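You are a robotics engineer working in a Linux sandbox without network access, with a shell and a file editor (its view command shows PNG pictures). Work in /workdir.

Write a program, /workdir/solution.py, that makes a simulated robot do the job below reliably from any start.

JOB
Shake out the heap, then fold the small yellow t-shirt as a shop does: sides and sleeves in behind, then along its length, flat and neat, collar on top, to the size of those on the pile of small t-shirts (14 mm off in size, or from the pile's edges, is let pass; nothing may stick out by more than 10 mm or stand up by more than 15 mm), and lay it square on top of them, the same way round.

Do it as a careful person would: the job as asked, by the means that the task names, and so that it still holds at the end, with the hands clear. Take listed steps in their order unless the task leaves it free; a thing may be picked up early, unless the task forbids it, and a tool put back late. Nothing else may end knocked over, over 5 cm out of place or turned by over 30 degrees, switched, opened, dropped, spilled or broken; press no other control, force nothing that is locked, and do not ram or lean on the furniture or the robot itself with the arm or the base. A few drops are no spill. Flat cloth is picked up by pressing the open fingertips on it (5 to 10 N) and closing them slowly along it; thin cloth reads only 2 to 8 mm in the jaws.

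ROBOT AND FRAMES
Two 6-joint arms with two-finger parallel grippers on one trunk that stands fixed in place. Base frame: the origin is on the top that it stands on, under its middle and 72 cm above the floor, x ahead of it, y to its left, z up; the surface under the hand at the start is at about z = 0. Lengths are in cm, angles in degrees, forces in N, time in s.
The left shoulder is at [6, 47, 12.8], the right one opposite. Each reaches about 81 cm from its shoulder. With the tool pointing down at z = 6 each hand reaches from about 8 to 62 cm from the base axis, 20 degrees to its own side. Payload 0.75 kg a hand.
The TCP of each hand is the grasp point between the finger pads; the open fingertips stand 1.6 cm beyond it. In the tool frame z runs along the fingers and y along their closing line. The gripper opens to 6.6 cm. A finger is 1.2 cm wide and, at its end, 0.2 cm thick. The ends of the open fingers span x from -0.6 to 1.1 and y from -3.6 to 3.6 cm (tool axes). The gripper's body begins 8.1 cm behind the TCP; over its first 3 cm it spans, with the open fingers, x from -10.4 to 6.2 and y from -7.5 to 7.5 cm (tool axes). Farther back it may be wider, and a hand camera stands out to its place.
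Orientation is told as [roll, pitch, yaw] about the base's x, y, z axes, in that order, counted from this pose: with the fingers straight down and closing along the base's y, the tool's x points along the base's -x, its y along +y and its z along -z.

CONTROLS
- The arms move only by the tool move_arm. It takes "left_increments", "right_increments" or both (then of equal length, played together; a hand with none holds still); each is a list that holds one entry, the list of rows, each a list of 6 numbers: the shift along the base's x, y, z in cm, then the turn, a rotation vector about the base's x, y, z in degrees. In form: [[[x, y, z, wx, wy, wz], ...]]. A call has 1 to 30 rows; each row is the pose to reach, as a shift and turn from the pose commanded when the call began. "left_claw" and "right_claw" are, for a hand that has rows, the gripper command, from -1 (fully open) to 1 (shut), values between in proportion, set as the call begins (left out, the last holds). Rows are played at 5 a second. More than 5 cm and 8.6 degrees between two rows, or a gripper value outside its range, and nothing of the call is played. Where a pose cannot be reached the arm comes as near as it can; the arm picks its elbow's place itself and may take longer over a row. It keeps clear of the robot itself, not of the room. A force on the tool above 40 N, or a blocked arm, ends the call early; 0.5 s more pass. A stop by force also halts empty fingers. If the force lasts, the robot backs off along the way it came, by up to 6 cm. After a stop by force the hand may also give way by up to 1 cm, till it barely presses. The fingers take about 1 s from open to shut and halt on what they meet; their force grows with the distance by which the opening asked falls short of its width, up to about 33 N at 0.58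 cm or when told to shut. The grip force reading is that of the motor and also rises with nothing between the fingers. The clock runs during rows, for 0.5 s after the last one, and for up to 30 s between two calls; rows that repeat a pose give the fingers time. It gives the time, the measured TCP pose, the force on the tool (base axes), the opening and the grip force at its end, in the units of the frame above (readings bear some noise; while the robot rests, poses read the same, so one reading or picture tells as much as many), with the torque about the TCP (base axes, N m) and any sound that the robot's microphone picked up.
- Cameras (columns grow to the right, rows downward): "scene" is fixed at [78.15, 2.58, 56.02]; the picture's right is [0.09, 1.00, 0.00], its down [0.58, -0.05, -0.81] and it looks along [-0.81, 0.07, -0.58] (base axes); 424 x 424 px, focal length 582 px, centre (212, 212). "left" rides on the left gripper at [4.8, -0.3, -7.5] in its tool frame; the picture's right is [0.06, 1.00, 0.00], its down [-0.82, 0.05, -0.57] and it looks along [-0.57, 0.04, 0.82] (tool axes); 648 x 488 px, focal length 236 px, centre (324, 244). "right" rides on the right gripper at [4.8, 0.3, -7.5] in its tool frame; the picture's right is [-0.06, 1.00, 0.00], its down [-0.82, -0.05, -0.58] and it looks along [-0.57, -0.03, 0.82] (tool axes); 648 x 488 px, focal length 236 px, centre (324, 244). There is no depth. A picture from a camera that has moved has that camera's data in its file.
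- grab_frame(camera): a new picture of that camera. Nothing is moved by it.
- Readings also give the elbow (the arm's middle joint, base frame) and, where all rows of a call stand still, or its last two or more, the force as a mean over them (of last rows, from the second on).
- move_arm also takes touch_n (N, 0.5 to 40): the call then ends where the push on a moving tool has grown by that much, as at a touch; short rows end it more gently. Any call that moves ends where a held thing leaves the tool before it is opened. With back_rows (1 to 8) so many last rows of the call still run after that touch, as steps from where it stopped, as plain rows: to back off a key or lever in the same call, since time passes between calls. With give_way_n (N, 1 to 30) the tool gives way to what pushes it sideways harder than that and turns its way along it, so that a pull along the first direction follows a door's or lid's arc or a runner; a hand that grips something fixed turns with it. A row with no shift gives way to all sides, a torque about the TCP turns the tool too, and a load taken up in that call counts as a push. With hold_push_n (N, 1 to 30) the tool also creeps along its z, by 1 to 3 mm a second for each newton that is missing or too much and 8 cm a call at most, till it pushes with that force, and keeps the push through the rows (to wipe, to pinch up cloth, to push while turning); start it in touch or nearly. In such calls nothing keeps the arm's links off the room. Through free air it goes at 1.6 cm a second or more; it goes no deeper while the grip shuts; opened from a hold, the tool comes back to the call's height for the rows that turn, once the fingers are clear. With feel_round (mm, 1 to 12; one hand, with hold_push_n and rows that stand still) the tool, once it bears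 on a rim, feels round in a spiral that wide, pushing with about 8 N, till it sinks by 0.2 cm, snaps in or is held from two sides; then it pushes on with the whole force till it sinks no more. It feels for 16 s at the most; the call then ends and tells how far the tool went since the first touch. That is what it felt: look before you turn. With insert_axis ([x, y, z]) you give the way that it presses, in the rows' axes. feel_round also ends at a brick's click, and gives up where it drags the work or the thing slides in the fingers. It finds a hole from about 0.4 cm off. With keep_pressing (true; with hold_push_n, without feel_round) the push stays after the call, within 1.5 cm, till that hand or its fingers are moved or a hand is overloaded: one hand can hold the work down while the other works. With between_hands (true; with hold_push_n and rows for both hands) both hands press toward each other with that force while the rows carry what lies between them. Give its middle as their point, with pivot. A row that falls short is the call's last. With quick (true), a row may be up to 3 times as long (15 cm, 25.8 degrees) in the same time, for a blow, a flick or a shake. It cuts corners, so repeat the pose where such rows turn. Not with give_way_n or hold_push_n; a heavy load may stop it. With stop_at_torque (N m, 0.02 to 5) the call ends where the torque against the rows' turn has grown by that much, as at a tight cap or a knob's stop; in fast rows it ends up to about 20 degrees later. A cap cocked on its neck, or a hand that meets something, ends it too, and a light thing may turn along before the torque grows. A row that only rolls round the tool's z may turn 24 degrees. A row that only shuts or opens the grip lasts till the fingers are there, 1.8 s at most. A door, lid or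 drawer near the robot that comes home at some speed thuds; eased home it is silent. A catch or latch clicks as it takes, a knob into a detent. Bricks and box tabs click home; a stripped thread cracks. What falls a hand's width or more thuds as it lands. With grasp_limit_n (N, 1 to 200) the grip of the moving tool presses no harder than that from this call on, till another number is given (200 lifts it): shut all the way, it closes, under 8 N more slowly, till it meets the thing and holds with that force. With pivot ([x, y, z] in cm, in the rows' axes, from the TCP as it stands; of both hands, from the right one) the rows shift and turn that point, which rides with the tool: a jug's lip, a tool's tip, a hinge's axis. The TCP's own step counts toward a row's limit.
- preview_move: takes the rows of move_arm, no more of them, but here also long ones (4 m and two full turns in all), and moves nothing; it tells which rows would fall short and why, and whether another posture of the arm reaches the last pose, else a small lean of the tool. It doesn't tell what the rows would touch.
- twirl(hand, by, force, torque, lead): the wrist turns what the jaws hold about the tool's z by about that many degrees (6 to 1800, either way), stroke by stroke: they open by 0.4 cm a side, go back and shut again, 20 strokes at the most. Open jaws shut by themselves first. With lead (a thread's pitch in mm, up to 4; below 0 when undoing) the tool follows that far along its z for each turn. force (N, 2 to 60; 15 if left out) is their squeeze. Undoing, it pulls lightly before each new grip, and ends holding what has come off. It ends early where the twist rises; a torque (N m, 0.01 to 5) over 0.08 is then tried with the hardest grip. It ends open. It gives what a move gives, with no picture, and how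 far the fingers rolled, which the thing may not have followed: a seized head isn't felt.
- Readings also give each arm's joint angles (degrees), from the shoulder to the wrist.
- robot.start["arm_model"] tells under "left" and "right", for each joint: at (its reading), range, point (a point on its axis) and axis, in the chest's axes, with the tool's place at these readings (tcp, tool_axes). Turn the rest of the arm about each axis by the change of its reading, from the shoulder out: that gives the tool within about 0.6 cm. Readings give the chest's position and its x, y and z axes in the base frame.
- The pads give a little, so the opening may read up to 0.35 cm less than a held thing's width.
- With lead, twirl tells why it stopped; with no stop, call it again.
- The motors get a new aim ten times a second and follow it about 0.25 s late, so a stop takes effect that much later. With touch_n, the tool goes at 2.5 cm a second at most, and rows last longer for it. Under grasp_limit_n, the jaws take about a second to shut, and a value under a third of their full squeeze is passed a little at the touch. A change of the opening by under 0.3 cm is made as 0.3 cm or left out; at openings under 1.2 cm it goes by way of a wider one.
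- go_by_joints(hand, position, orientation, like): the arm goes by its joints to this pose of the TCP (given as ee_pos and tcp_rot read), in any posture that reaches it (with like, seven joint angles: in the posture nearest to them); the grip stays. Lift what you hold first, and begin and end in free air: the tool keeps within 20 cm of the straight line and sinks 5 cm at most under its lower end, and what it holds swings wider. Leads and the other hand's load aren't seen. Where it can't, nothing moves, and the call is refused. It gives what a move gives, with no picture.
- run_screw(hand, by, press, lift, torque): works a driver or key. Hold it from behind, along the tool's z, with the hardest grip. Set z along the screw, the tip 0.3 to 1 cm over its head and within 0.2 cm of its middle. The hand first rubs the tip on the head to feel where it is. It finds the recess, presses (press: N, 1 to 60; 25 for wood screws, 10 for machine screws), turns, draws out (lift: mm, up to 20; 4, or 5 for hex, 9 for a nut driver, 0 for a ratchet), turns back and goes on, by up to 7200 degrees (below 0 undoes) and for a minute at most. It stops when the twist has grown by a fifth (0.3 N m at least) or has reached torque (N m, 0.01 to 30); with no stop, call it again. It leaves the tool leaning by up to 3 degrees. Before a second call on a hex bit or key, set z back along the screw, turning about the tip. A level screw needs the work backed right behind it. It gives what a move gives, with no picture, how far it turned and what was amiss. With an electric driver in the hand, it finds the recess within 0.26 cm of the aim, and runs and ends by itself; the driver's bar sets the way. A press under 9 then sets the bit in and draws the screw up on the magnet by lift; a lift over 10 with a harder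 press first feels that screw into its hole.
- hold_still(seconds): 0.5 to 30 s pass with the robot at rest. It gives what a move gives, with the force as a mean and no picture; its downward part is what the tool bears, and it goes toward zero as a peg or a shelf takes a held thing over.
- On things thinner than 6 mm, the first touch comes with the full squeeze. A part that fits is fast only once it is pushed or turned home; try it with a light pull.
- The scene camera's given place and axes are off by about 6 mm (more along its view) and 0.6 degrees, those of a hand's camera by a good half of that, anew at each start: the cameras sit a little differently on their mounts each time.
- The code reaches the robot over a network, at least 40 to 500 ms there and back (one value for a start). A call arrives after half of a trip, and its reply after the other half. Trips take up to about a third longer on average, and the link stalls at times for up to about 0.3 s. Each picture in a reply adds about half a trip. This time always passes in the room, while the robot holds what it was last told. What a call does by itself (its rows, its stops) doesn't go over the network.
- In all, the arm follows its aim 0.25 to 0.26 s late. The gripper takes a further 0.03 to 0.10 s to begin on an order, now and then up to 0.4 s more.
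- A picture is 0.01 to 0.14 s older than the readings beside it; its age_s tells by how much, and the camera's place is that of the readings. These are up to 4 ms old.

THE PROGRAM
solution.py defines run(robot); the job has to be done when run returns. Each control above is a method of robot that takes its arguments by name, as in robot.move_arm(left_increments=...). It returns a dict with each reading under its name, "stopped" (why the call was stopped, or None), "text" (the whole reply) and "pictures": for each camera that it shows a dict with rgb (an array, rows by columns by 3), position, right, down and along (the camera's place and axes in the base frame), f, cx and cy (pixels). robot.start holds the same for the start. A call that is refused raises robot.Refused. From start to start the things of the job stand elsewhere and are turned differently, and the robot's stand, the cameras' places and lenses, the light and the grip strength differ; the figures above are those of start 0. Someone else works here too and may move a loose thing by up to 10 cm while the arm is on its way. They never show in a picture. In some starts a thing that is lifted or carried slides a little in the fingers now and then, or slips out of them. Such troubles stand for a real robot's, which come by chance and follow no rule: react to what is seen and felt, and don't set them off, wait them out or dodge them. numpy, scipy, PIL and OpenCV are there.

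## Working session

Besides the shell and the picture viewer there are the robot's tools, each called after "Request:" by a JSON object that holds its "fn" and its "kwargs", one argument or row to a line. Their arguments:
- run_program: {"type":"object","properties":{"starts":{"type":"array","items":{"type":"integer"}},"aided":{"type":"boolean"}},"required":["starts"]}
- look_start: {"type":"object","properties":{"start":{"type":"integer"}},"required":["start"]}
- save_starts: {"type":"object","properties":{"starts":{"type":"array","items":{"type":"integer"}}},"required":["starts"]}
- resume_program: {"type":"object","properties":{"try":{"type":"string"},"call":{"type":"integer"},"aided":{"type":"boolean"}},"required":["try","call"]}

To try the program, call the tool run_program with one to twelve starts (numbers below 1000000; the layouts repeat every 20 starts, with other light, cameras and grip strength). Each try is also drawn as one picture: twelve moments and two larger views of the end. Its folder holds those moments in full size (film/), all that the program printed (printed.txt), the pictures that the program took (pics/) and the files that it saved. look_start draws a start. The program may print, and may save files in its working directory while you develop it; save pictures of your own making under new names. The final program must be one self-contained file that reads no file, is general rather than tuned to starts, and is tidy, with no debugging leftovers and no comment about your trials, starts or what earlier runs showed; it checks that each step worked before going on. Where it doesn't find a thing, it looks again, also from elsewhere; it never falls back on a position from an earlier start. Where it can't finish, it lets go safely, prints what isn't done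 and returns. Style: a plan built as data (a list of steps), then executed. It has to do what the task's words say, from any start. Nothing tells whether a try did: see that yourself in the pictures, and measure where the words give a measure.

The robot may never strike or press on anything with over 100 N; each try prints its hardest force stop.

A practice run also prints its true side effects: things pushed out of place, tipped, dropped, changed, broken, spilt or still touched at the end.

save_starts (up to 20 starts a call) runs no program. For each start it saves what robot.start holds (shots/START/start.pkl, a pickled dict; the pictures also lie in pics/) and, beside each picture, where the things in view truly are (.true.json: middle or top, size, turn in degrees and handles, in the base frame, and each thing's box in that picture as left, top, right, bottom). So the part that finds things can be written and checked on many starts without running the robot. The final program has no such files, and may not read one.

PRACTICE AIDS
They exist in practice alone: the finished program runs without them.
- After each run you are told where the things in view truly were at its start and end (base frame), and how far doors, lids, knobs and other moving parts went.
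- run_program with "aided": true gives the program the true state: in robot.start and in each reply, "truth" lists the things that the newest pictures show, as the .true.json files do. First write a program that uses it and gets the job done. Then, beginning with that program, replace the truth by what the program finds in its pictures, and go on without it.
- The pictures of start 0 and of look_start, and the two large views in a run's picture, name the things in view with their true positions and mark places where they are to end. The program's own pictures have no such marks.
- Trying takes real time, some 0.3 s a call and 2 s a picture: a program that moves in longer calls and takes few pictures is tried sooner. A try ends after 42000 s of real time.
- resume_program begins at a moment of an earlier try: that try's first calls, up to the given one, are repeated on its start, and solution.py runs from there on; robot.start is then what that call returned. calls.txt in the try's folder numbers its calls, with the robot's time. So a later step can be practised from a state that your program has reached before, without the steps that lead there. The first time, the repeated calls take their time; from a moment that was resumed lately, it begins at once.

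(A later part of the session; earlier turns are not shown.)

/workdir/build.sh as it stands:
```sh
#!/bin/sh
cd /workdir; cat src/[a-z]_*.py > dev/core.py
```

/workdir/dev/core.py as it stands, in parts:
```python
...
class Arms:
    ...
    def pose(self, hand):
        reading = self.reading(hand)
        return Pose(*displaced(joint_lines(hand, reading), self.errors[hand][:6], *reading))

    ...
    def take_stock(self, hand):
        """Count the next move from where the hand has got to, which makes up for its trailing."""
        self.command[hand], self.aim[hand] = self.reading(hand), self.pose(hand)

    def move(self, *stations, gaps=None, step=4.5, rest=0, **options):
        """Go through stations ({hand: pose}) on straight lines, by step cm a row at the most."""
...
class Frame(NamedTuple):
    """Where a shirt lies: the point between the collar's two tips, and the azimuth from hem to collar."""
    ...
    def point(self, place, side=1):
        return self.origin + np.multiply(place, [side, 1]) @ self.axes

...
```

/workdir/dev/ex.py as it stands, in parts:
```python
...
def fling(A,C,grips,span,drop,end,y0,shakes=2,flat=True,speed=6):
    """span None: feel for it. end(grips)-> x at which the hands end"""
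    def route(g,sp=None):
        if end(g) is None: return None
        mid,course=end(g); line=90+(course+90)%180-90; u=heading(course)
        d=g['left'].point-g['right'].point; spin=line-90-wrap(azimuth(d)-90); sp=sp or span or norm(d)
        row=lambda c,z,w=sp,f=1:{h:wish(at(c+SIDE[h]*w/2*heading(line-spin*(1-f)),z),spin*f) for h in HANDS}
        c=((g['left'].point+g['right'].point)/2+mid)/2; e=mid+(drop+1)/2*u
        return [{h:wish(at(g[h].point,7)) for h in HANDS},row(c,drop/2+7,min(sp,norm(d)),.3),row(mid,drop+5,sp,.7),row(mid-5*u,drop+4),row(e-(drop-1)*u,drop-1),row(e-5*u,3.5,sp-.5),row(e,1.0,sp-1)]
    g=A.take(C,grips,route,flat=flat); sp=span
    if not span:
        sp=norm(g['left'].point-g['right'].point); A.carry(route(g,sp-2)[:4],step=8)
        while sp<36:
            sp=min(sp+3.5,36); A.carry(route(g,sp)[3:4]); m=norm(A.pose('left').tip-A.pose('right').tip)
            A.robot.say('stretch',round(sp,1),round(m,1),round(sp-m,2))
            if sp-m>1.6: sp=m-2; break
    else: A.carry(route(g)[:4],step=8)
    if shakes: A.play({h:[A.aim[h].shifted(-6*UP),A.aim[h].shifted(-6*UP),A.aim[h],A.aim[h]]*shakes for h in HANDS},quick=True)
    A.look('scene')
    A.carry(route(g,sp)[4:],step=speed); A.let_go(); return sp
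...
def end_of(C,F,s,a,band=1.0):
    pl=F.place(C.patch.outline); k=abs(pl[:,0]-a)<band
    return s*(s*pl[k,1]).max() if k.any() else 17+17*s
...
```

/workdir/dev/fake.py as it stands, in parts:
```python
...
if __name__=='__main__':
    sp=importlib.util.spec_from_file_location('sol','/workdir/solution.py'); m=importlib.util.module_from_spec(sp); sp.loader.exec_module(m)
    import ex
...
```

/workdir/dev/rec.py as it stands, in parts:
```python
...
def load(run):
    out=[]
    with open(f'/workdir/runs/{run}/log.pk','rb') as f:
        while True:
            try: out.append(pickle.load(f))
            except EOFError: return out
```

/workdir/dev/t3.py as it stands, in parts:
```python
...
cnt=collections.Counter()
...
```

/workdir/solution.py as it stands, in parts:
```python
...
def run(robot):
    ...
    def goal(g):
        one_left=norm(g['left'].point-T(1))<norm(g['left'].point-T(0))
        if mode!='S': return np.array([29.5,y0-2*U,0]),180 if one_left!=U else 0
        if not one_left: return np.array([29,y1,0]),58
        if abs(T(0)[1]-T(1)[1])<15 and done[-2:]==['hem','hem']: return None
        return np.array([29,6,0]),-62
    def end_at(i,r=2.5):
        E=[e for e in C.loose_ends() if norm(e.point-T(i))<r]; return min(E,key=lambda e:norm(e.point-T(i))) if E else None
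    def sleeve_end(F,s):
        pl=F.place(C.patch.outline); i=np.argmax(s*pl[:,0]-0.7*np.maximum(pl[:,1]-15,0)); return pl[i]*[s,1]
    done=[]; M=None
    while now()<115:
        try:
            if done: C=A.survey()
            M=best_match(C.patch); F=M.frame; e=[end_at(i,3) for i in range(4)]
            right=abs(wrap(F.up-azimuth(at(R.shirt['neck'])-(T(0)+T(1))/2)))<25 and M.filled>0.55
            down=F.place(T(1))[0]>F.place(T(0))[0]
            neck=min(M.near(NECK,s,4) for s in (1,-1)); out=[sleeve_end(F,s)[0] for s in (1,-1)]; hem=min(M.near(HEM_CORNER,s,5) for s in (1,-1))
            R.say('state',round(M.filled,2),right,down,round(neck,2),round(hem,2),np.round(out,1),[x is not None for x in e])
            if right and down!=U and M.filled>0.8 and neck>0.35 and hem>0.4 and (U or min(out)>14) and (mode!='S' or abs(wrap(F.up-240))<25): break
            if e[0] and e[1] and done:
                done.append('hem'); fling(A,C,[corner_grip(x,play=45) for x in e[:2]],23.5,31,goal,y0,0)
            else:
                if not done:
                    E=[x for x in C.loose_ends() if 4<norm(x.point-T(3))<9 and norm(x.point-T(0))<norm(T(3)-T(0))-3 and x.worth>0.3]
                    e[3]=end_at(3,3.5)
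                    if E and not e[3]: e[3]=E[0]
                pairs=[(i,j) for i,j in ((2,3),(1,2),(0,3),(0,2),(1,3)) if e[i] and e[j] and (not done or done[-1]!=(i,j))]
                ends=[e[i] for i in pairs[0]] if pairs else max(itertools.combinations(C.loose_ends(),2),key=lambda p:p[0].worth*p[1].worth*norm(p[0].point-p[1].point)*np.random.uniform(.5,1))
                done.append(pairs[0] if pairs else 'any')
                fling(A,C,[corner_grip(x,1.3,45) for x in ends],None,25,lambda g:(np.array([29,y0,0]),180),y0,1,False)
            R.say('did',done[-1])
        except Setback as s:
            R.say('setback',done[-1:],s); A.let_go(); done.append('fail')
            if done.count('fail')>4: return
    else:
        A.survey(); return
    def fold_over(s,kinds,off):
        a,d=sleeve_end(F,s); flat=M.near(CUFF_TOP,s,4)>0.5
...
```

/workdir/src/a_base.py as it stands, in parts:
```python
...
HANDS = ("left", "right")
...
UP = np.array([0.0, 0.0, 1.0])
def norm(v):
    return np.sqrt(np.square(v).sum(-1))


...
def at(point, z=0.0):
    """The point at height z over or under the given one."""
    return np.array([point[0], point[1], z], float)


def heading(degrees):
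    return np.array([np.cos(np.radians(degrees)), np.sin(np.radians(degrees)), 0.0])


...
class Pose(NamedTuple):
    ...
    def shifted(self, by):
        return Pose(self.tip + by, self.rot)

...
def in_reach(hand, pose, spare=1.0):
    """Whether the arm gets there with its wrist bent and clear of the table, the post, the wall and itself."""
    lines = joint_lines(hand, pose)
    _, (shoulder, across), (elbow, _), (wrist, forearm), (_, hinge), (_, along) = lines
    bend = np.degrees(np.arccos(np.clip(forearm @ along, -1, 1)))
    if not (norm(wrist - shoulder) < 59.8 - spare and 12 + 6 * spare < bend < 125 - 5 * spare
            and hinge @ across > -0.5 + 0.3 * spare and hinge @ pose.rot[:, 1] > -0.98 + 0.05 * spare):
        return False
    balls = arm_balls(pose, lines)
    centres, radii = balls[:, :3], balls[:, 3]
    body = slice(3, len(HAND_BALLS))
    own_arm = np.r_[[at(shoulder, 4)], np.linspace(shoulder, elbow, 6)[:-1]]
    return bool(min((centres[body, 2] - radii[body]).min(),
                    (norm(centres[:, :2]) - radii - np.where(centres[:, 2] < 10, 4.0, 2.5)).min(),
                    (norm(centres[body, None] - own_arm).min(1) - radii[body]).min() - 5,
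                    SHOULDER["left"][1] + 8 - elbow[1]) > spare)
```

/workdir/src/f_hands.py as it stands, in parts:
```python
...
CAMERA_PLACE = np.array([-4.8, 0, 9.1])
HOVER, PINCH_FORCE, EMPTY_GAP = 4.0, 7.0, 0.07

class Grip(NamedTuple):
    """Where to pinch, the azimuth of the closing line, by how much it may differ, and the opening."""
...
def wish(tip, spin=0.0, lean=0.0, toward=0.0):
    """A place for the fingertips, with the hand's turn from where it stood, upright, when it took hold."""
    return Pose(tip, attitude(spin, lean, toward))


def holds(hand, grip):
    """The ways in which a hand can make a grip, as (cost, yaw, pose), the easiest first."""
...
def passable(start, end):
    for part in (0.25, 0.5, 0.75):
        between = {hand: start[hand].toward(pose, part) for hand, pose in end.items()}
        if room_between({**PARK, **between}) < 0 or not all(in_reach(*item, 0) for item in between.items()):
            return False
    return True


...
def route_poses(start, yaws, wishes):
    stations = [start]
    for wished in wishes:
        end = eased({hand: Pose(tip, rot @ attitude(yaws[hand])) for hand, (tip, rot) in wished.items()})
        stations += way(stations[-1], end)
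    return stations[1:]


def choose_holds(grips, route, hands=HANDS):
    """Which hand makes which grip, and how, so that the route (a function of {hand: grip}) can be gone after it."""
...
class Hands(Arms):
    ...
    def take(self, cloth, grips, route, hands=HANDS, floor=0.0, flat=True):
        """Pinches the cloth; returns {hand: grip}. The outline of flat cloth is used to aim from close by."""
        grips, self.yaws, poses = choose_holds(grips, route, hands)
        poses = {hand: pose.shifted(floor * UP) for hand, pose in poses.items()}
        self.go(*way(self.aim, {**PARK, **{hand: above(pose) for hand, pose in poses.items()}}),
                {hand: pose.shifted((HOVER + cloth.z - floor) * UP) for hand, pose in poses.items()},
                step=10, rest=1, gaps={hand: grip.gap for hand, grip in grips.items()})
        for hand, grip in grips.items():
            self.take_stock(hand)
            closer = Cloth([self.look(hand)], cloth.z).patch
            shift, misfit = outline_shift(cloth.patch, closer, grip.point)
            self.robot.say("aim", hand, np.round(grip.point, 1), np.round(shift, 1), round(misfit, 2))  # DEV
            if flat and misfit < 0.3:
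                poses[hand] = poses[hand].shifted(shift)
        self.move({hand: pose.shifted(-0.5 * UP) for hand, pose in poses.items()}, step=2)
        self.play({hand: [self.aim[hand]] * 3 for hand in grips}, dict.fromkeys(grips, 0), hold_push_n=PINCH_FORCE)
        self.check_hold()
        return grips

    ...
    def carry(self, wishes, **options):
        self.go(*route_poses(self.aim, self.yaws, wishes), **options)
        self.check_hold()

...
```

View /workdir/view/a.jpg

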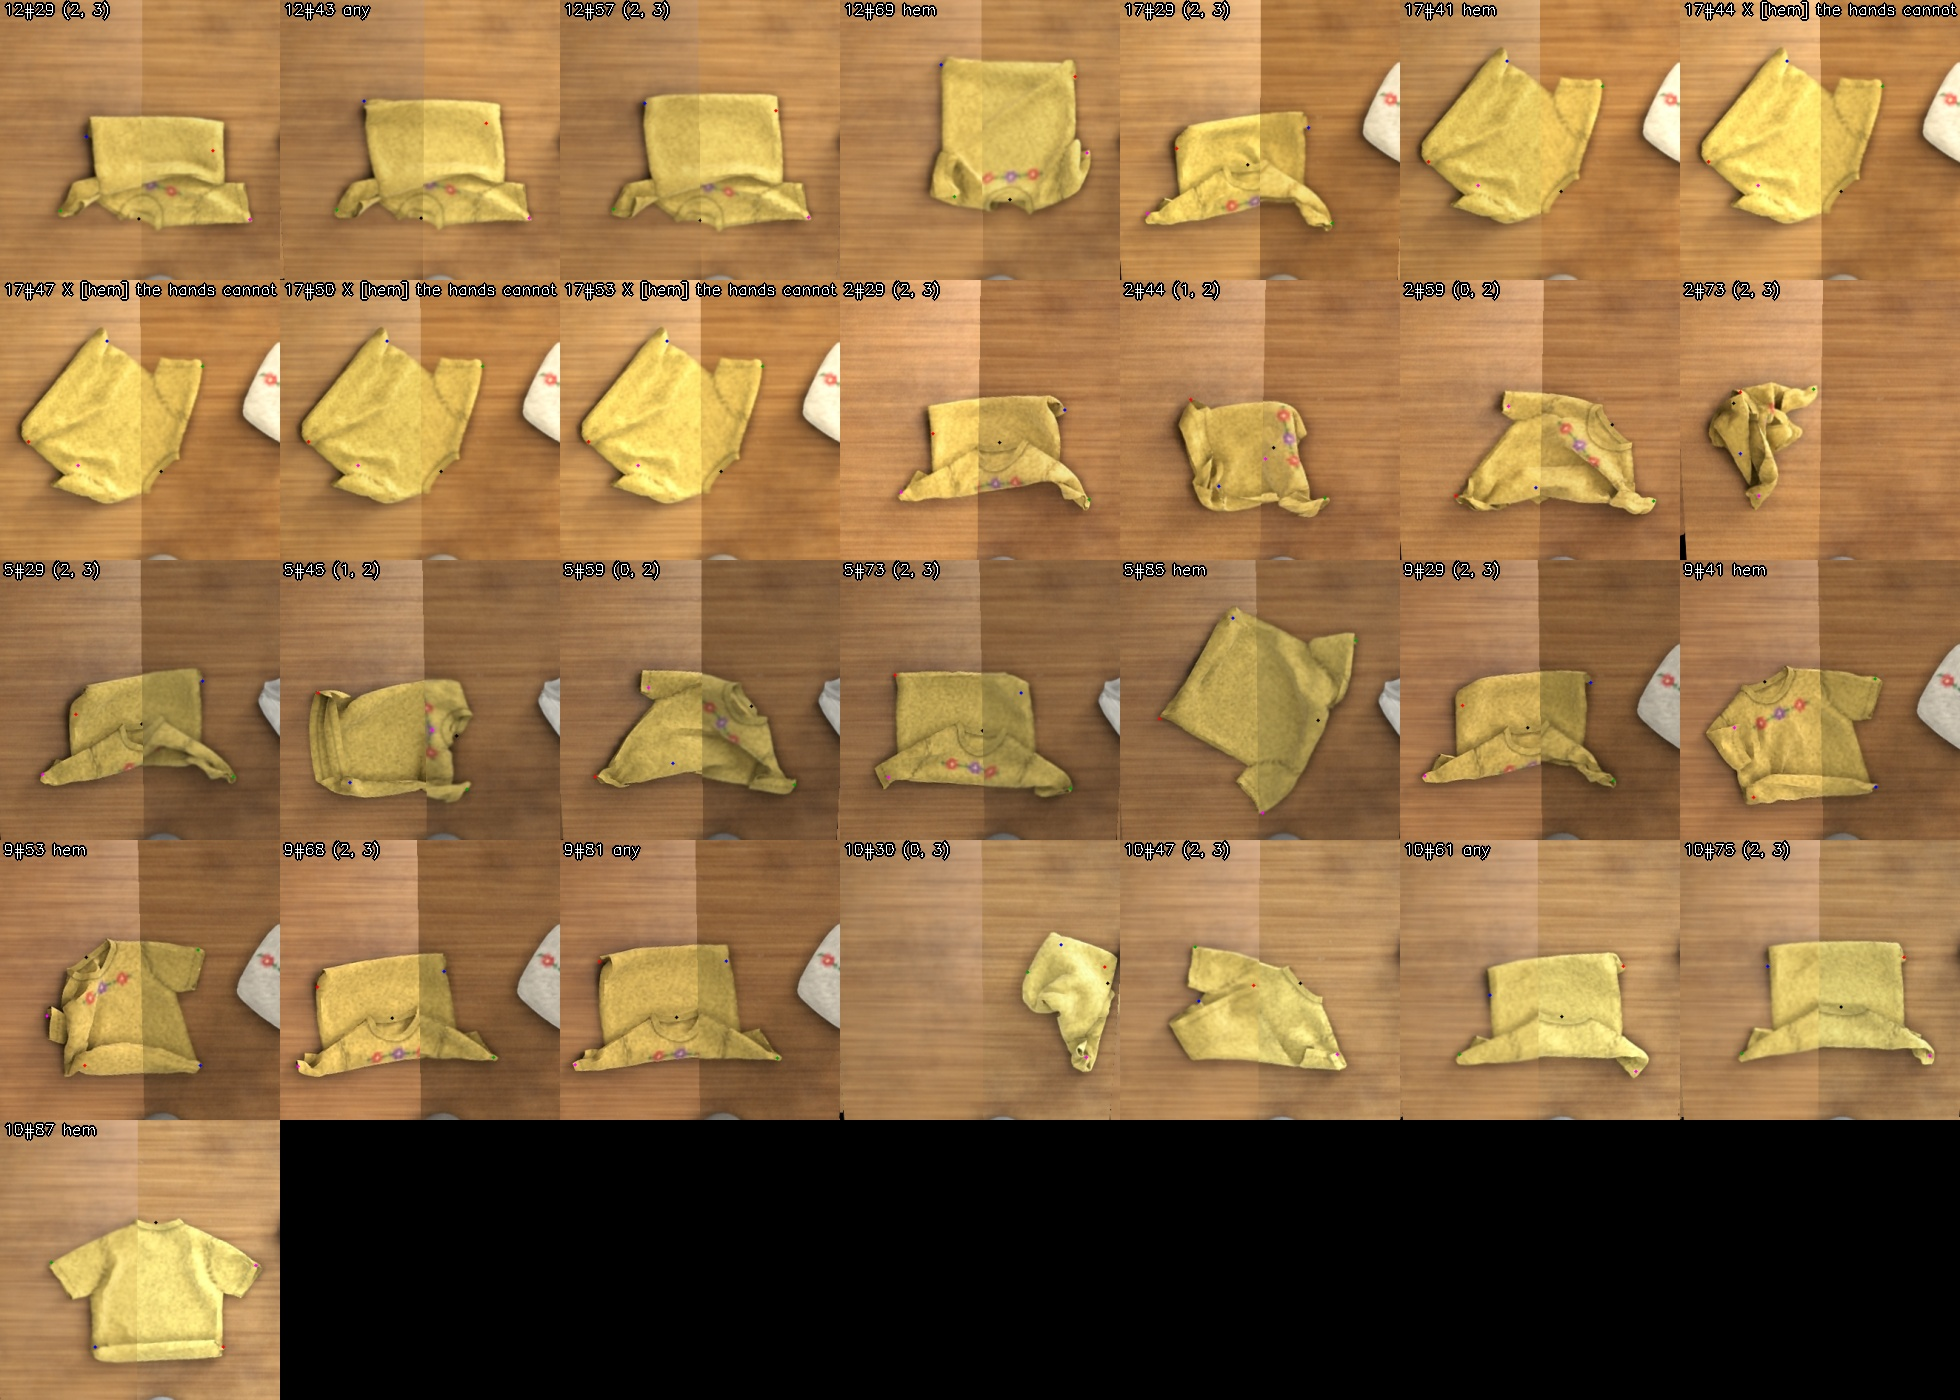

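```bash
cd /workdir/dev; which gcc g++ cc clang; python3 -c "import numba" ; python3 - <<'EOF'
from rec import load
import numpy as np
np.set_printoptions(precision=1,suppress=True,linewidth=200)
for e in load('009_start4'):
    if e.get('n')in(28,31) and e['what']=='move_arm':
        print(np.c_[e['args']['left_increments'][0],e['args']['right_increments'][0]]); print(e['reply']['text'][:1500])
for run in [f'009_start{n}' for n in (0,3,4,6,15,1,12,17,2,5,9,10)]+[f'006_start{n}' for n in (0,3,4,6,15,1,12,17,2,5,9,10)]:
    s=''
    for e in load(run):
        if e['what']=='grab_frame' and e['args']['camera']=='scene' and 'fling' in e['who']:
            t=[t for t in e['reply'].get('truth') or [] if 'yellow' in t['name']]
            if t:
                z=(e['last']['left_ee_pos'][2]+e['last']['right_ee_pos'][2])/2-1.6; c=np.array(t[0]['own_corners']+[t[0]['neck']])
                s+=' '+str((z-c[:,2]).round().astype(int))
    print(run,s)
EOF
```

```text
[[  2.8   2.6   7.4  -3.4  -0.   -2.1   2.6  -1.    7.5   4.4  -0.4   4.7]
 [  5.5   5.3  14.9  -6.8   0.1  -4.2   5.3  -2.   14.9   8.8  -1.1   9.5]
 [  8.1   7.8  22.3 -10.3   0.4  -6.3   8.   -3.1  22.5  13.   -1.9  14.3]
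 [ 10.8  10.3  29.7 -14.2   0.8  -8.4  10.8  -4.2  30.   17.   -2.9  19.2]
 [ 10.8  10.3  29.7 -14.2   0.8  -8.4  10.8  -4.2  30.   17.   -2.9  19.2]]
t: 38.7
left_ee_pos: [27.29, 29.13, 40.51]
left_tcp_rot: [0.4, -12.2, -90.8]
left_ft_force: [-5.9, 4.4, -11.3]
left_torque: [-0.09, -0.28, 0.11]
left_finger_gap: 6.6
left_grasp_force: 0.0
left_joint angles: [32.8, -10.7, 0.0, 67.0, 11.2, 116.4, -52.3]
left_elbow: [6.22, 46.9, 43.38]
right_ee_pos: [26.17, -21.67, 41.04]
right_tcp_rot: [2.9, -14.7, 91.5]
right_ft_force: [-6.8, -6.0, -11.0]
right_torque: [0.11, -0.2, -0.16]
right_finger_gap: 6.58
right_grasp_force: 0.1
right_joint angles: [43.6, -1.9, 0.0, 56.6, 14.4, 116.9, -40.9]
right_elbow: [9.62, -43.61, 43.01]
left joints allow a turn about the tool's z of: [120.0, -220.0]
right joints allow a turn about the tool's z of: [210.0, -130.0]
chest position: [-0.01, 0.01, 12.8]
chest axes: [[1.0, 0.0, 0.0], [0.0, 1.0, 0.0], [0.0, 0.0, 1.0]]
[[ -2.1  -1.9  -6.2   1.   -0.4   6.7   1.5   6.2  -6.4   2.5  -0.5  -8.9]
 [ -4.3  -3.9 -12.4   1.8  -0.8  13.4   3.   12.3 -12.8   4.7  -1.3 -17.8]
 [ -6.4  -5.9 -18.5   2.4  -1.2  20.    4.6  18.4 -19.3   6.9  -2.3 -26.6]
 [ -8.6  -7.9 -24.7   3.   -1.3  26.7   6.2  24.5 -25.7   9.1  -3.5 -35.3]
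 [-10.8 -10.  -30.9   3.5  -1.2  33.3   7.8  30.7 -32.1  11.4  -4.7 -43.7]
 [-10.4 -10.7 -35.5   3.5  -1.   33.    9.5  32.6 -36.1  11.4  -4.7 -43.7]
 [-10.4 -10.7 -35.5   3.5  -1.   33.    9.5  32.6 -36.1  11.4  -4.7 -43.7]]
t: 41.1
left_ee_pos: [20.52, 23.06, 21.23]
left_tcp_rot: [1.8, -9.3, -69.0]
left_ft_force: [0.1, 1.4, -6.4]
left_torque: [-0.21, -0.21, 0.0]
left_finger_gap: 3.5
left_grasp_force: 0.0
left_joint angles: [58.9, -21.1, 0.0, 114.9, -0.2, 76.7, -10.0]
left_elbow: [3.29, 51.5, 42.89]
right_ee_pos: [30.97, -0.48, 14.34]
right_tcp_rot: [2.0, -16.4, 63.7]
right_ft_force: [-2.5, 0.3, 1.3]
right_torque: [0.17, -0.29, -0.03]
right_finger_gap: 3.48
right_grasp_force: 0.1
right_joint angles: [60.7, 23.7, 0.0, 74.7, 3.1, 65.3, -4.1]
right_elbow: [14.6, -31.7, 37.91]
left joints allow a turn about the tool's z of: [160.0, -180.0]
right joints allow a turn about the tool's z of: [180.0, -170.0]
the left upper arm leant on something, up to 12 N
chest position: [-0.01, 0.01, 12.8]
chest axes: [[1.0, 0.0, 0.0], [0.0, 1.0, 0.0], [0.0, 0.0, 1.0]]
stops so far: 1
stopped in row 5 (left hand): the arm was blocked; the commanded pose is now the measured one
009_start0  [25 23  1  0 10] [26 23  0  0 10] [23  0  1 28 15] [22  0  0 28 17]
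009_start3  [26 24  0  0  9] [26 24  0  0 10] [25 23  0  0  8] [23  2 -1 28 17] [ 0 11  0 22 15]
009_start4  [26 24  0  0 10] [25 22  0  0  8] [24  1 -1 28 16] [ 1 -2 24 26 31] [ 0 -1 25 25 30]
009_start6  [25 16  0 -1 12] [25  0 -1 28 17] [ 2 13 -1 25 16] [18 23 -2  1  8] [-2  0 24 23 29]
009_start15  [26 24  0  0  7] [21  2 -1 28 16] [-1 12 -1 17 11] [26 24 -2  0  8]
009_start1  [26 24 -1  1  9] [23  1 -2 27  6] [-1 12 -1 22 13] [25 23 -1  0  7] [21  0  0 27  6]
009_start12  [26 24  0  0  9] [26 23  0 -1  8] [25 23  0 -1  7] [ 3  1 25 21 29]
009_start17  [25 24  0  0  8] [-1  2 22 17 23]
009_start2  [26 24  0  0  8] [21  1 -1 28 10] [ 1 12 -1 24 15] [19 29 29  0 18]
009_start5  [26 24  0  1  9] [22  2 -1 27 11] [ 0 14 -1 25 15] [21 22 -1  0  9] [ 0  1 25 25 30]
009_start9  [26 23  0  0  8] [ 0  1 23 16 24] [ 0  1 24 13 22] [23 25  0 -1  8] [23 25 -1 -2  8]
009_start10  [25 28 29  0 19] [12  9 22 -1 13] [25 25  0 -1  8] [25 25 -1  0  7] [ 1  2 21 19 26]
006_start0  [26 23  0  0  9] [ 0 -1 27 25 31] [29 29  9  7 -1]
006_start3  [26 23  0  0  9] [-1  0 27 24 31] [30 32 13  9  0]
006_start4  [27 22  0  0 11] [ 0  1 26 24 30]
006_start6  [20  9  0  5 15] [ 0 -1 28 25 32] [31 30 13 13  0] [28 31 13  9  1] [ 0 -1 25 24 30]
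006_start15  [25 14  0  0 10] [ 0  0 24 25 30] [12  0 17  0 12] [30 30 13 13 -1]
006_start1  [26 24 -1  0  9] [ 0  0 27 25 31] [-2 -2 25 22 29] [-2 -1 26 25 30] [32 31 11 12  0]
006_start12  [27 24  0  0 10] [ 0 -1 27 25 31]
006_start17  [29 26  0 29 19] [ 0 18 27 21 22] [-1 20 24  7  4] [27 31 14  6  0] [20  1 -1 29 17]
006_start2  [25 23  0  0  8] [ 0  1 27 25 31] [28 30 11  9  1] [-1 -1 26 25 32]
006_start5  [26 24  0  0  9] [-1  0 27 24 31] [21 -1  0 29 16]
006_start9  [26 23  0  0  8] [ 0  0 27 26 31] [-2  0 24 21 28]
006_start10  [ 0 24 29  1 18] [ 0  0 27 25 31] [-1  1 26 25 31]which: no gcc in (/usr/local/sbin:/usr/local/bin:/usr/sbin:/usr/bin:/sbin:/bin)
which: no g++ in (/usr/local/sbin:/usr/local/bin:/usr/sbin:/usr/bin:/sbin:/bin)
which: no cc in (/usr/local/sbin:/usr/local/bin:/usr/sbin:/usr/bin:/sbin:/bin)
which: no clang in (/usr/local/sbin:/usr/local/bin:/usr/sbin:/usr/bin:/sbin:/bin)
Traceback (most recent call last):
  File "<string>", line 1, in <module>
    import numba
ModuleNotFoundError: No module named 'numba'
```

```bash
cd /workdir/dev; python3 - <<'EOF'
from rec import load
import numpy as np, glob, os, re, collections
E=[];Er=[]; lines=collections.Counter()
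for f in sorted(glob.glob('/workdir/runs/*/log.pk')):
    run=f.split('/')[-2]
    for e in load(run):
        r=e.get('reply') or {}
        if 'left_elbow' in r:
            E.append(r['left_elbow']); Er.append(r['right_elbow'])
            for l in r['text'].split('\n'):
                if not re.match(r'(t:|left_|right_|chest|left joints|right joints|stops so far)',l): lines[re.sub(r'[\d.]+','#',l)[:150]]+=1
                if 'leant' in l: print(run,e.get('n'),l,r['left_elbow'],r['right_elbow'],r['left_ee_pos'],r['right_ee_pos'])
E=np.array(E);Er=np.array(Er); print(E[np.argsort(-E[:,1])[:15]]); print(Er[np.argsort(Er[:,1])[:5]]); print(E[np.argsort(E[:,0])[:5]]); print(Er[np.argsort(Er[:,0])[:5]])
for l,c in lines.most_common(): print(c,l)
EOF
grep -l "leant" ../runs/00[1-4]*/* 2>/dev/null | head
```

```text
005_start3 30 the left upper arm leant on something, up to 12 N [5.1, 48.11, 43.4] [7.51, -44.71, 43.29] [23.37, 25.93, 41.01] [23.71, -19.37, 40.35]
005_start4 26 the left upper arm leant on something, up to 71 N [2.49, 51.49, 42.9] [9.81, -40.91, 42.5] [28.17, 19.68, 21.76] [29.09, -5.83, 21.39]
005_start4 27 the left upper arm leant on something, up to 58 N [2.49, 51.49, 42.9] [8.39, -43.2, 43.1] [28.27, 19.18, 22.69] [28.44, -6.87, 24.13]
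005_start4 28 the left upper arm leant on something, up to 51 N [2.49, 51.49, 42.9] [7.49, -44.6, 43.31] [28.56, 19.28, 22.91] [28.23, -7.85, 25.28]
005_start4 29 the left upper arm leant on something, up to 14 N [2.49, 51.3, 42.9] [7.91, -43.89, 43.21] [28.72, 19.67, 22.15] [28.61, -7.58, 24.05]
005_start4 30 the left upper arm leant on something, up to 42 N [2.5, 51.52, 42.9] [7.81, -44.08, 43.19] [28.29, 19.79, 22.17] [28.18, -8.06, 23.98]
005_start4 31 the left upper arm leant on something, up to 74 N [2.5, 51.52, 42.9] [7.19, -45.0, 43.29] [27.4, 20.81, 22.16] [27.71, -8.85, 25.36]
005_start4 32 the left upper arm leant on something, up to 14 N [5.3, 47.9, 43.41] [7.37, -44.9, 43.29] [24.02, 25.52, 41.78] [23.16, -19.61, 40.32]
005_start4 44 the left upper arm leant on something, up to 42 N [3.69, 51.7, 42.91] [7.4, -44.09, 43.19] [24.6, 13.46, 31.71] [25.16, -4.73, 31.6]
005_start4 45 the left upper arm leant on something, up to 48 N [3.82, 51.7, 42.88] [7.19, -44.19, 43.2] [22.78, 13.66, 31.96] [22.41, -4.51, 32.71]
005_start4 46 the left upper arm leant on something, up to 63 N [3.82, 51.7, 42.88] [6.5, -45.81, 43.4] [22.85, 15.06, 32.55] [21.57, -6.77, 34.64]
005_start4 47 the left upper arm leant on something, up to 11 N [4.89, 48.41, 43.31] [7.2, -45.2, 43.3] [23.57, 25.7, 41.5] [22.82, -19.72, 40.09]
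009_start4 31 the left upper arm leant on something, up to 12 N [3.29, 51.5, 42.89] [14.6, -31.7, 37.91] [20.52, 23.06, 21.23] [30.97, -0.48, 14.34]
[[ 2.   56.5  41.61]
 [-2.6  55.61 40.9 ]
 [-2.81 55.6  40.8 ]
 [-0.71 55.5  41.4 ]
 [-0.71 55.5  41.4 ]
 [-2.   55.2  41.1 ]
 [-0.9  55.11 41.5 ]
 [-0.11 55.01 41.72]
 [-1.38 55.   41.39]
 [-0.81 54.99 41.48]
 [-0.79 54.69 41.6 ]
 [-0.29 54.5  41.77]
 [ 0.4  54.5  41.9 ]
 [-0.21 54.29 41.82]
 [ 2.02 54.2  42.29]]
[[ -4.1  -65.81  34.7 ]
 [ -2.99 -59.09  39.4 ]
 [  4.89 -57.89  41.39]
 [  4.5  -52.69  42.81]
 [  3.19 -50.99  42.99]]
[[-2.81 55.6  40.8 ]
 [-2.6  55.61 40.9 ]
 [-2.   55.2  41.1 ]
 [-1.38 55.   41.39]
 [-0.9  55.11 41.5 ]]
[[ -4.1  -65.81  34.7 ]
 [ -2.99 -59.09  39.4 ]
 [  1.4  -49.5   42.91]
 [  1.6  -49.4   43.  ]
 [  1.6  -49.39  43.  ]]
17 hardest press of base, trunk or arm so far: # N
13 the left upper arm leant on something, up to # N
8 stopped in row # (left hand): the arm was blocked (upper arm on something outside); the commanded pose is now the measured one
6 right hand out of reach, approached as far as the arm can: row # (row #: the arm would meet the other arm; short by # cm and # degrees)
4 stopped in row # (right hand): the force on the tool passed its limit at # N (the readings are from after the stop) (hand on the other arm); the comma
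4 stopped in row # (left hand): the force on the tool passed its limit at # N (the readings are from after the stop); the commanded pose is now the meas
4 stopped in row # (right hand): the force on the tool passed its limit at # N (the readings are from after the stop); the commanded pose is now the mea
3 left hand out of reach, approached as far as the arm can: row # (row #: the arm would meet the other arm; short by # cm and # degrees)
2 left hand out of reach, approached as far as the arm can: row # (row #: the arm can't take that pose from this posture; short by # cm and # degrees)
2 stopped in row # (right hand): the held thing left the tool; the commanded pose is now the measured one
1 stopped in row # (left hand): the arm was blocked (hand on the other arm); the commanded pose is now the measured one
1 right hand out of reach, approached as far as the arm can: row # (row #: the arm can't take that pose from this posture; short by # cm and # degrees)
1 stopped in row # (left hand): the force on the tool passed its limit at # N (the readings are from after the stop) (hand on the other arm); the comman
1 stopped in row # (left hand): the arm was blocked; the commanded pose is now the measured one
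1 stopped in row # (left hand): the held thing left the tool; the commanded pose is now the measured one
```

View /workdir/runs/009_start4/film.png

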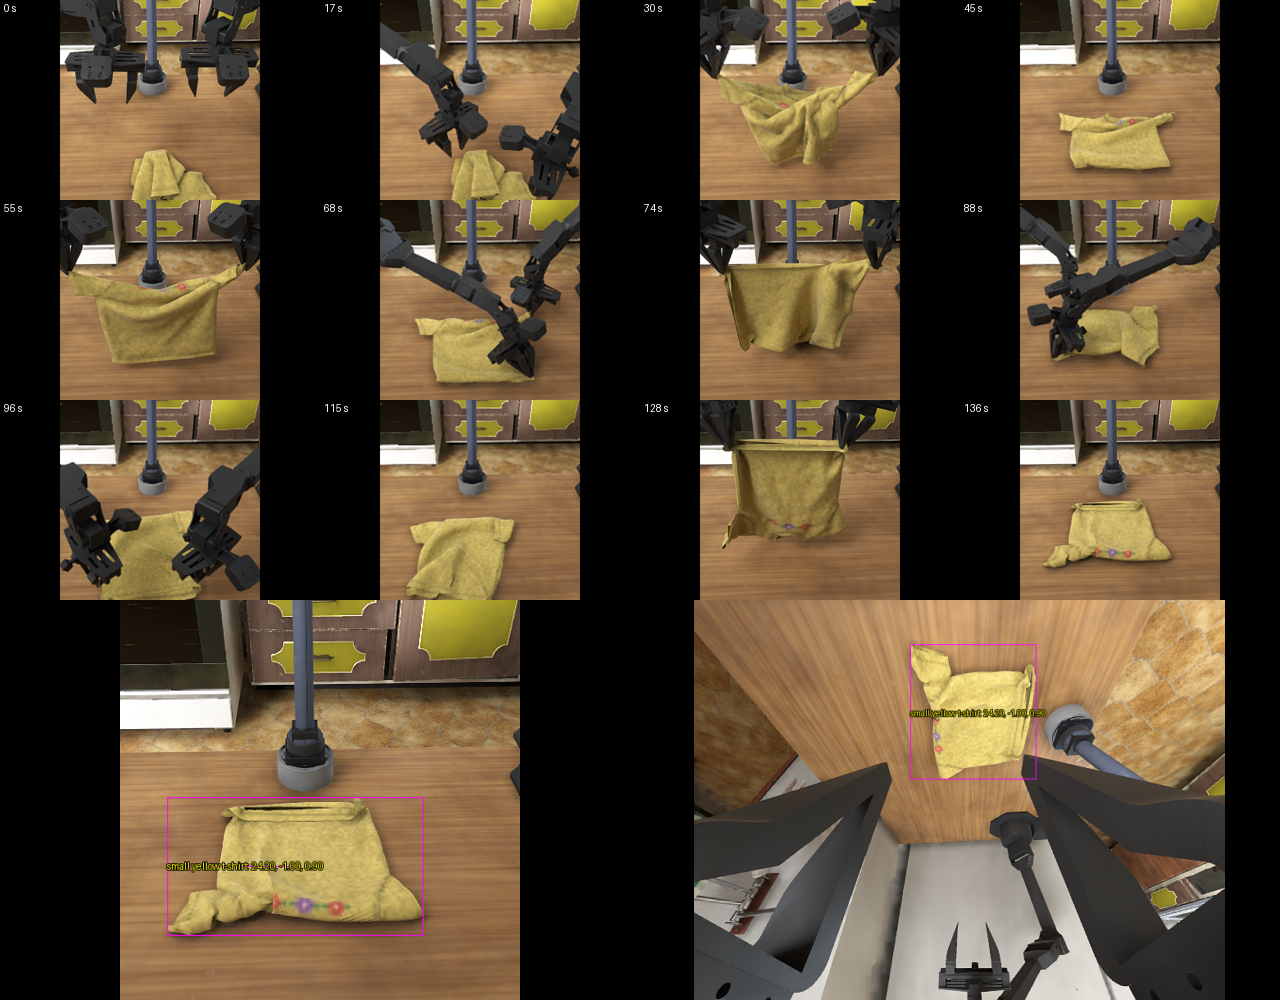

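```bash
cd /workdir && python3 - <<'EOF'
p='src/a_base.py'; s=open(p).read()
s=s.replace('SHOULDER["left"][1] + 8 - elbow[1]','SHOULDER["left"][1] + 2.5 - elbow[1]'); open(p,'w').write(s)
p='src/f_hands.py'; s=open(p).read()
s=s.replace("        self.move({hand: pose.shifted(-0.5 * UP) for hand, pose in poses.items()}, step=2)\n","        self.move(*({hand: pose.shifted(z * UP) for hand, pose in poses.items()} for z in (0.9, 0.1)), step=3)\n")
s=s.replace("4.0, 7.0, 0.07","4.0, 8.0, 0.07")
s=s.replace("""    for part in (0.25, 0.5, 0.75):
""","""    longest = max(norm(pose.tip - start[hand].tip) for hand, pose in end.items())
    for part in np.linspace(0, 1, 4 + int(longest / 8))[1:-1]:
""")
open(p,'w').write(s)
p='dev/ex.py'; s=open(p).read()
a=s.index("        c=((g['left'].point+g['right'].point)/2+mid)/2"); b=s.index("    g=A.take(C,grips,route,flat=flat); sp=span")
s=s[:a]+'''        c0=(g['left'].point+g['right'].point)/2; c=(c0+mid)/2; e=mid+(drop-1)/2*u
        return [{h:wish(at(g[h].point+.2*(mid-c0),7)) for h in HANDS},row(c,drop/2+7,min(sp,norm(d)),.3),row(mid,drop+4,sp,.7),row(mid-5*u,drop+4),row(e-(drop+2)*u,drop+3.5),row(e-(drop+1.5)*u,drop+.5),row(e-6*u,3.5,sp-.5),row(e,1.0,sp-1)]
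'''+s[b:]
s=s.replace("if sp-m>1.6: sp=m-2; break","if sp-m>1.8 and m>20: sp=m-2; break").replace("        sp=norm(g['left'].point-g['right'].point); A.carry(route(g,sp-2)[:4],step=8)","        sp=norm(g['left'].point-g['right'].point); A.carry(route(g,sp-2)[:4],step=8)\n        for h in HANDS: A.take_stock(h)")
open(p,'w').write(s)
p='solution.py'; s=open(p).read()
s=s.replace("23.5,31,goal","23.5,33,goal").replace("None,25,lambda g:(np.array([29,y0,0]),180)","None,28,lambda g:(np.array([31,y0-1,0]),180) if k%2 else (np.array([32,y0,0]),0)")
s=s.replace("np.array([29,y1,0]),58","np.array([30.5,y1,0]),54").replace("np.array([29,6,0]),-62","np.array([31,4,0]),-58")
s=s.replace("while now()<115","while now()<125")
s=s.replace("            if e[0] and e[1] and done:\n","""            if right and neck>0.5 and hem<0.3 and done[-1]!='shoulders' and done[-2:]!=['shoulders','fail']:
                done.append('shoulders'); G=[Grip(F.point((9.5,end_of(C,F,-1,s*9.5,.5)+1.2),s),F.up,90,3.2) for s in(1,-1)]
                fling(A,C,G,18,33,lambda g:(np.array([30,y0,0]),0 if k%2 else 180),y0,1)
            elif e[0] and e[1] and done and done[-2:]!=['hem','fail']:
""")
s=s.replace("        if abs(T(0)[1]-T(1)[1])<15 and","        if abs(T(0)[1]-T(1)[1])<17 and")
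open(p,'w').write(s)
EOF
./build.sh; cd dev; cat > t5.py <<'EOF'
from t3 import *
import ex
class Stop(Exception): pass
class Probe:
    def take(s,C,G,route,**k):
        cnt.clear(); t=time.time()
        try:
            g,y,p=choose_holds(G,route); L=route_poses(p,y,route(g))
            raise Stop(' '.join(f"{h[0]}{np.round(g[h].point[:2])} "+'/'.join(f"{np.degrees(np.arccos(min(q[h].rot[2,2],1))):.0f}" for q in [p]+L) for h in g)+f' {time.time()-t:.1f}s')
        except Setback: raise Stop('FAIL '+str([[len(holds(h,g)) for h in HANDS] for g in G])+str(cnt.most_common(2))+f' {time.time()-t:.1f}s')
def hem(F,goal,cross=False):
    G=[Grip(F.point((11.7,33.2),s),F.up+s*45,45,3.5) for s in(1,-1)]
    try: ex.fling(Probe(),None,G,23.5,33,lambda g:None if cross and g['left'].point[1]>g['right'].point[1] else goal,0)
    except Stop as e: return str(e)
fr=lambda x,y,up:Frame(np.array([x,y,0])+17*heading(up),up)
if __name__=='__main__':
  for y1 in (2,4,6):
    for F in (fr(26,5,180),fr(37,5,0),fr(30.5,y1,234)): print(y1,F.up,hem(F,(np.array([30.5,y1,0]),54)))
    print('cross',hem(fr(31,4,122),(np.array([30.5,y1,0]),54),True))
  for F in (fr(26,5,180),fr(37,5,0),fr(30.5,4,234)): print('side',hem(F,(np.array([31,4,0]),-58)))
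EOF
OMP_NUM_THREADS=1 python3 t5.py
```

```text
2 180 FAIL [[17, 65], [94, 0]][("E {'l': [10, -6, 36], 'r': [29, -20, 36]}", 31), ("E {'l': [18, 5, 37], 'r': [37, -9, 37]}", 28)] 1.2s
2 0 l[21. 17.] 0/0/0/10/20/65/60/0/0 r[21. -7.] 0/0/0/30/30/5/0/20/35 0.2s
2 234 FAIL [[25, 3], [72, 0]][("E {'l': [10, -6, 36], 'r': [29, -20, 36]}", 58), ("E {'r': [42, 0, 16], 'l': [30, 24, 17]}", 1)] 1.2s
cross FAIL [[7, 71], [8, 13]][("E {'l': [10, -6, 36], 'r': [29, -20, 36]}", 21), ("W {'l': [27, 28, 40], 'r': [27, -20, 40]}{'l': [30, -13, 8], 'r': [48, -4, 9]}", 3)] 0.7s
4 180 r[42. -7.] 0/0/10/35/30/5/0/25/40 l[42. 17.] 0/0/0/10/15/55/45/0/0 0.6s
4 0 l[21. 17.] 0/0/0/10/15/50/45/0/0 r[21. -7.] 0/0/0/35/30/5/0/25/40 0.1s
4 234 r[49. 10.] 40/35/35/40/30/5/0/25/40 l[31. 24.] 0/0/0/10/15/65/60/0/0 0.2s
cross FAIL [[7, 71], [8, 13]][("E {'l': [10, -4, 36], 'r': [29, -18, 36]}", 21), ("W {'l': [27, 28, 40], 'r': [27, -20, 40]}{'l': [30, -13, 8], 'r': [48, -4, 9]}", 3)] 0.7s
6 180 r[42. -7.] 0/0/15/40/35/5/0/30/45 l[42. 17.] 0/0/0/5/10/55/50/0/0 0.2s
6 0 l[21. 17.] 0/0/0/5/10/40/30/0/0 r[21. -7.] 0/0/0/40/35/5/0/30/45 0.1s
6 234 FAIL [[52, 0], [72, 0]][] 0.1s
cross l[ 30. -16.] 40/20/15/10/10/65/65/0/0 r[50. -4.] 20/20/35/55/35/5/0/30/45 0.1s
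side r[42. -7.] 0/0/0/20/30/50/45/0/0 l[42. 17.] 0/0/0/25/25/5/0/10/25 0.1s
side l[21. 17.] 0/0/0/25/25/5/0/10/25 r[21. -7.] 0/0/0/20/30/50/45/0/0 0.1s
side r[49. 10.] 40/35/25/20/30/50/45/0/0 l[31. 24.] 0/0/0/20/25/5/0/10/25 0.1s
```

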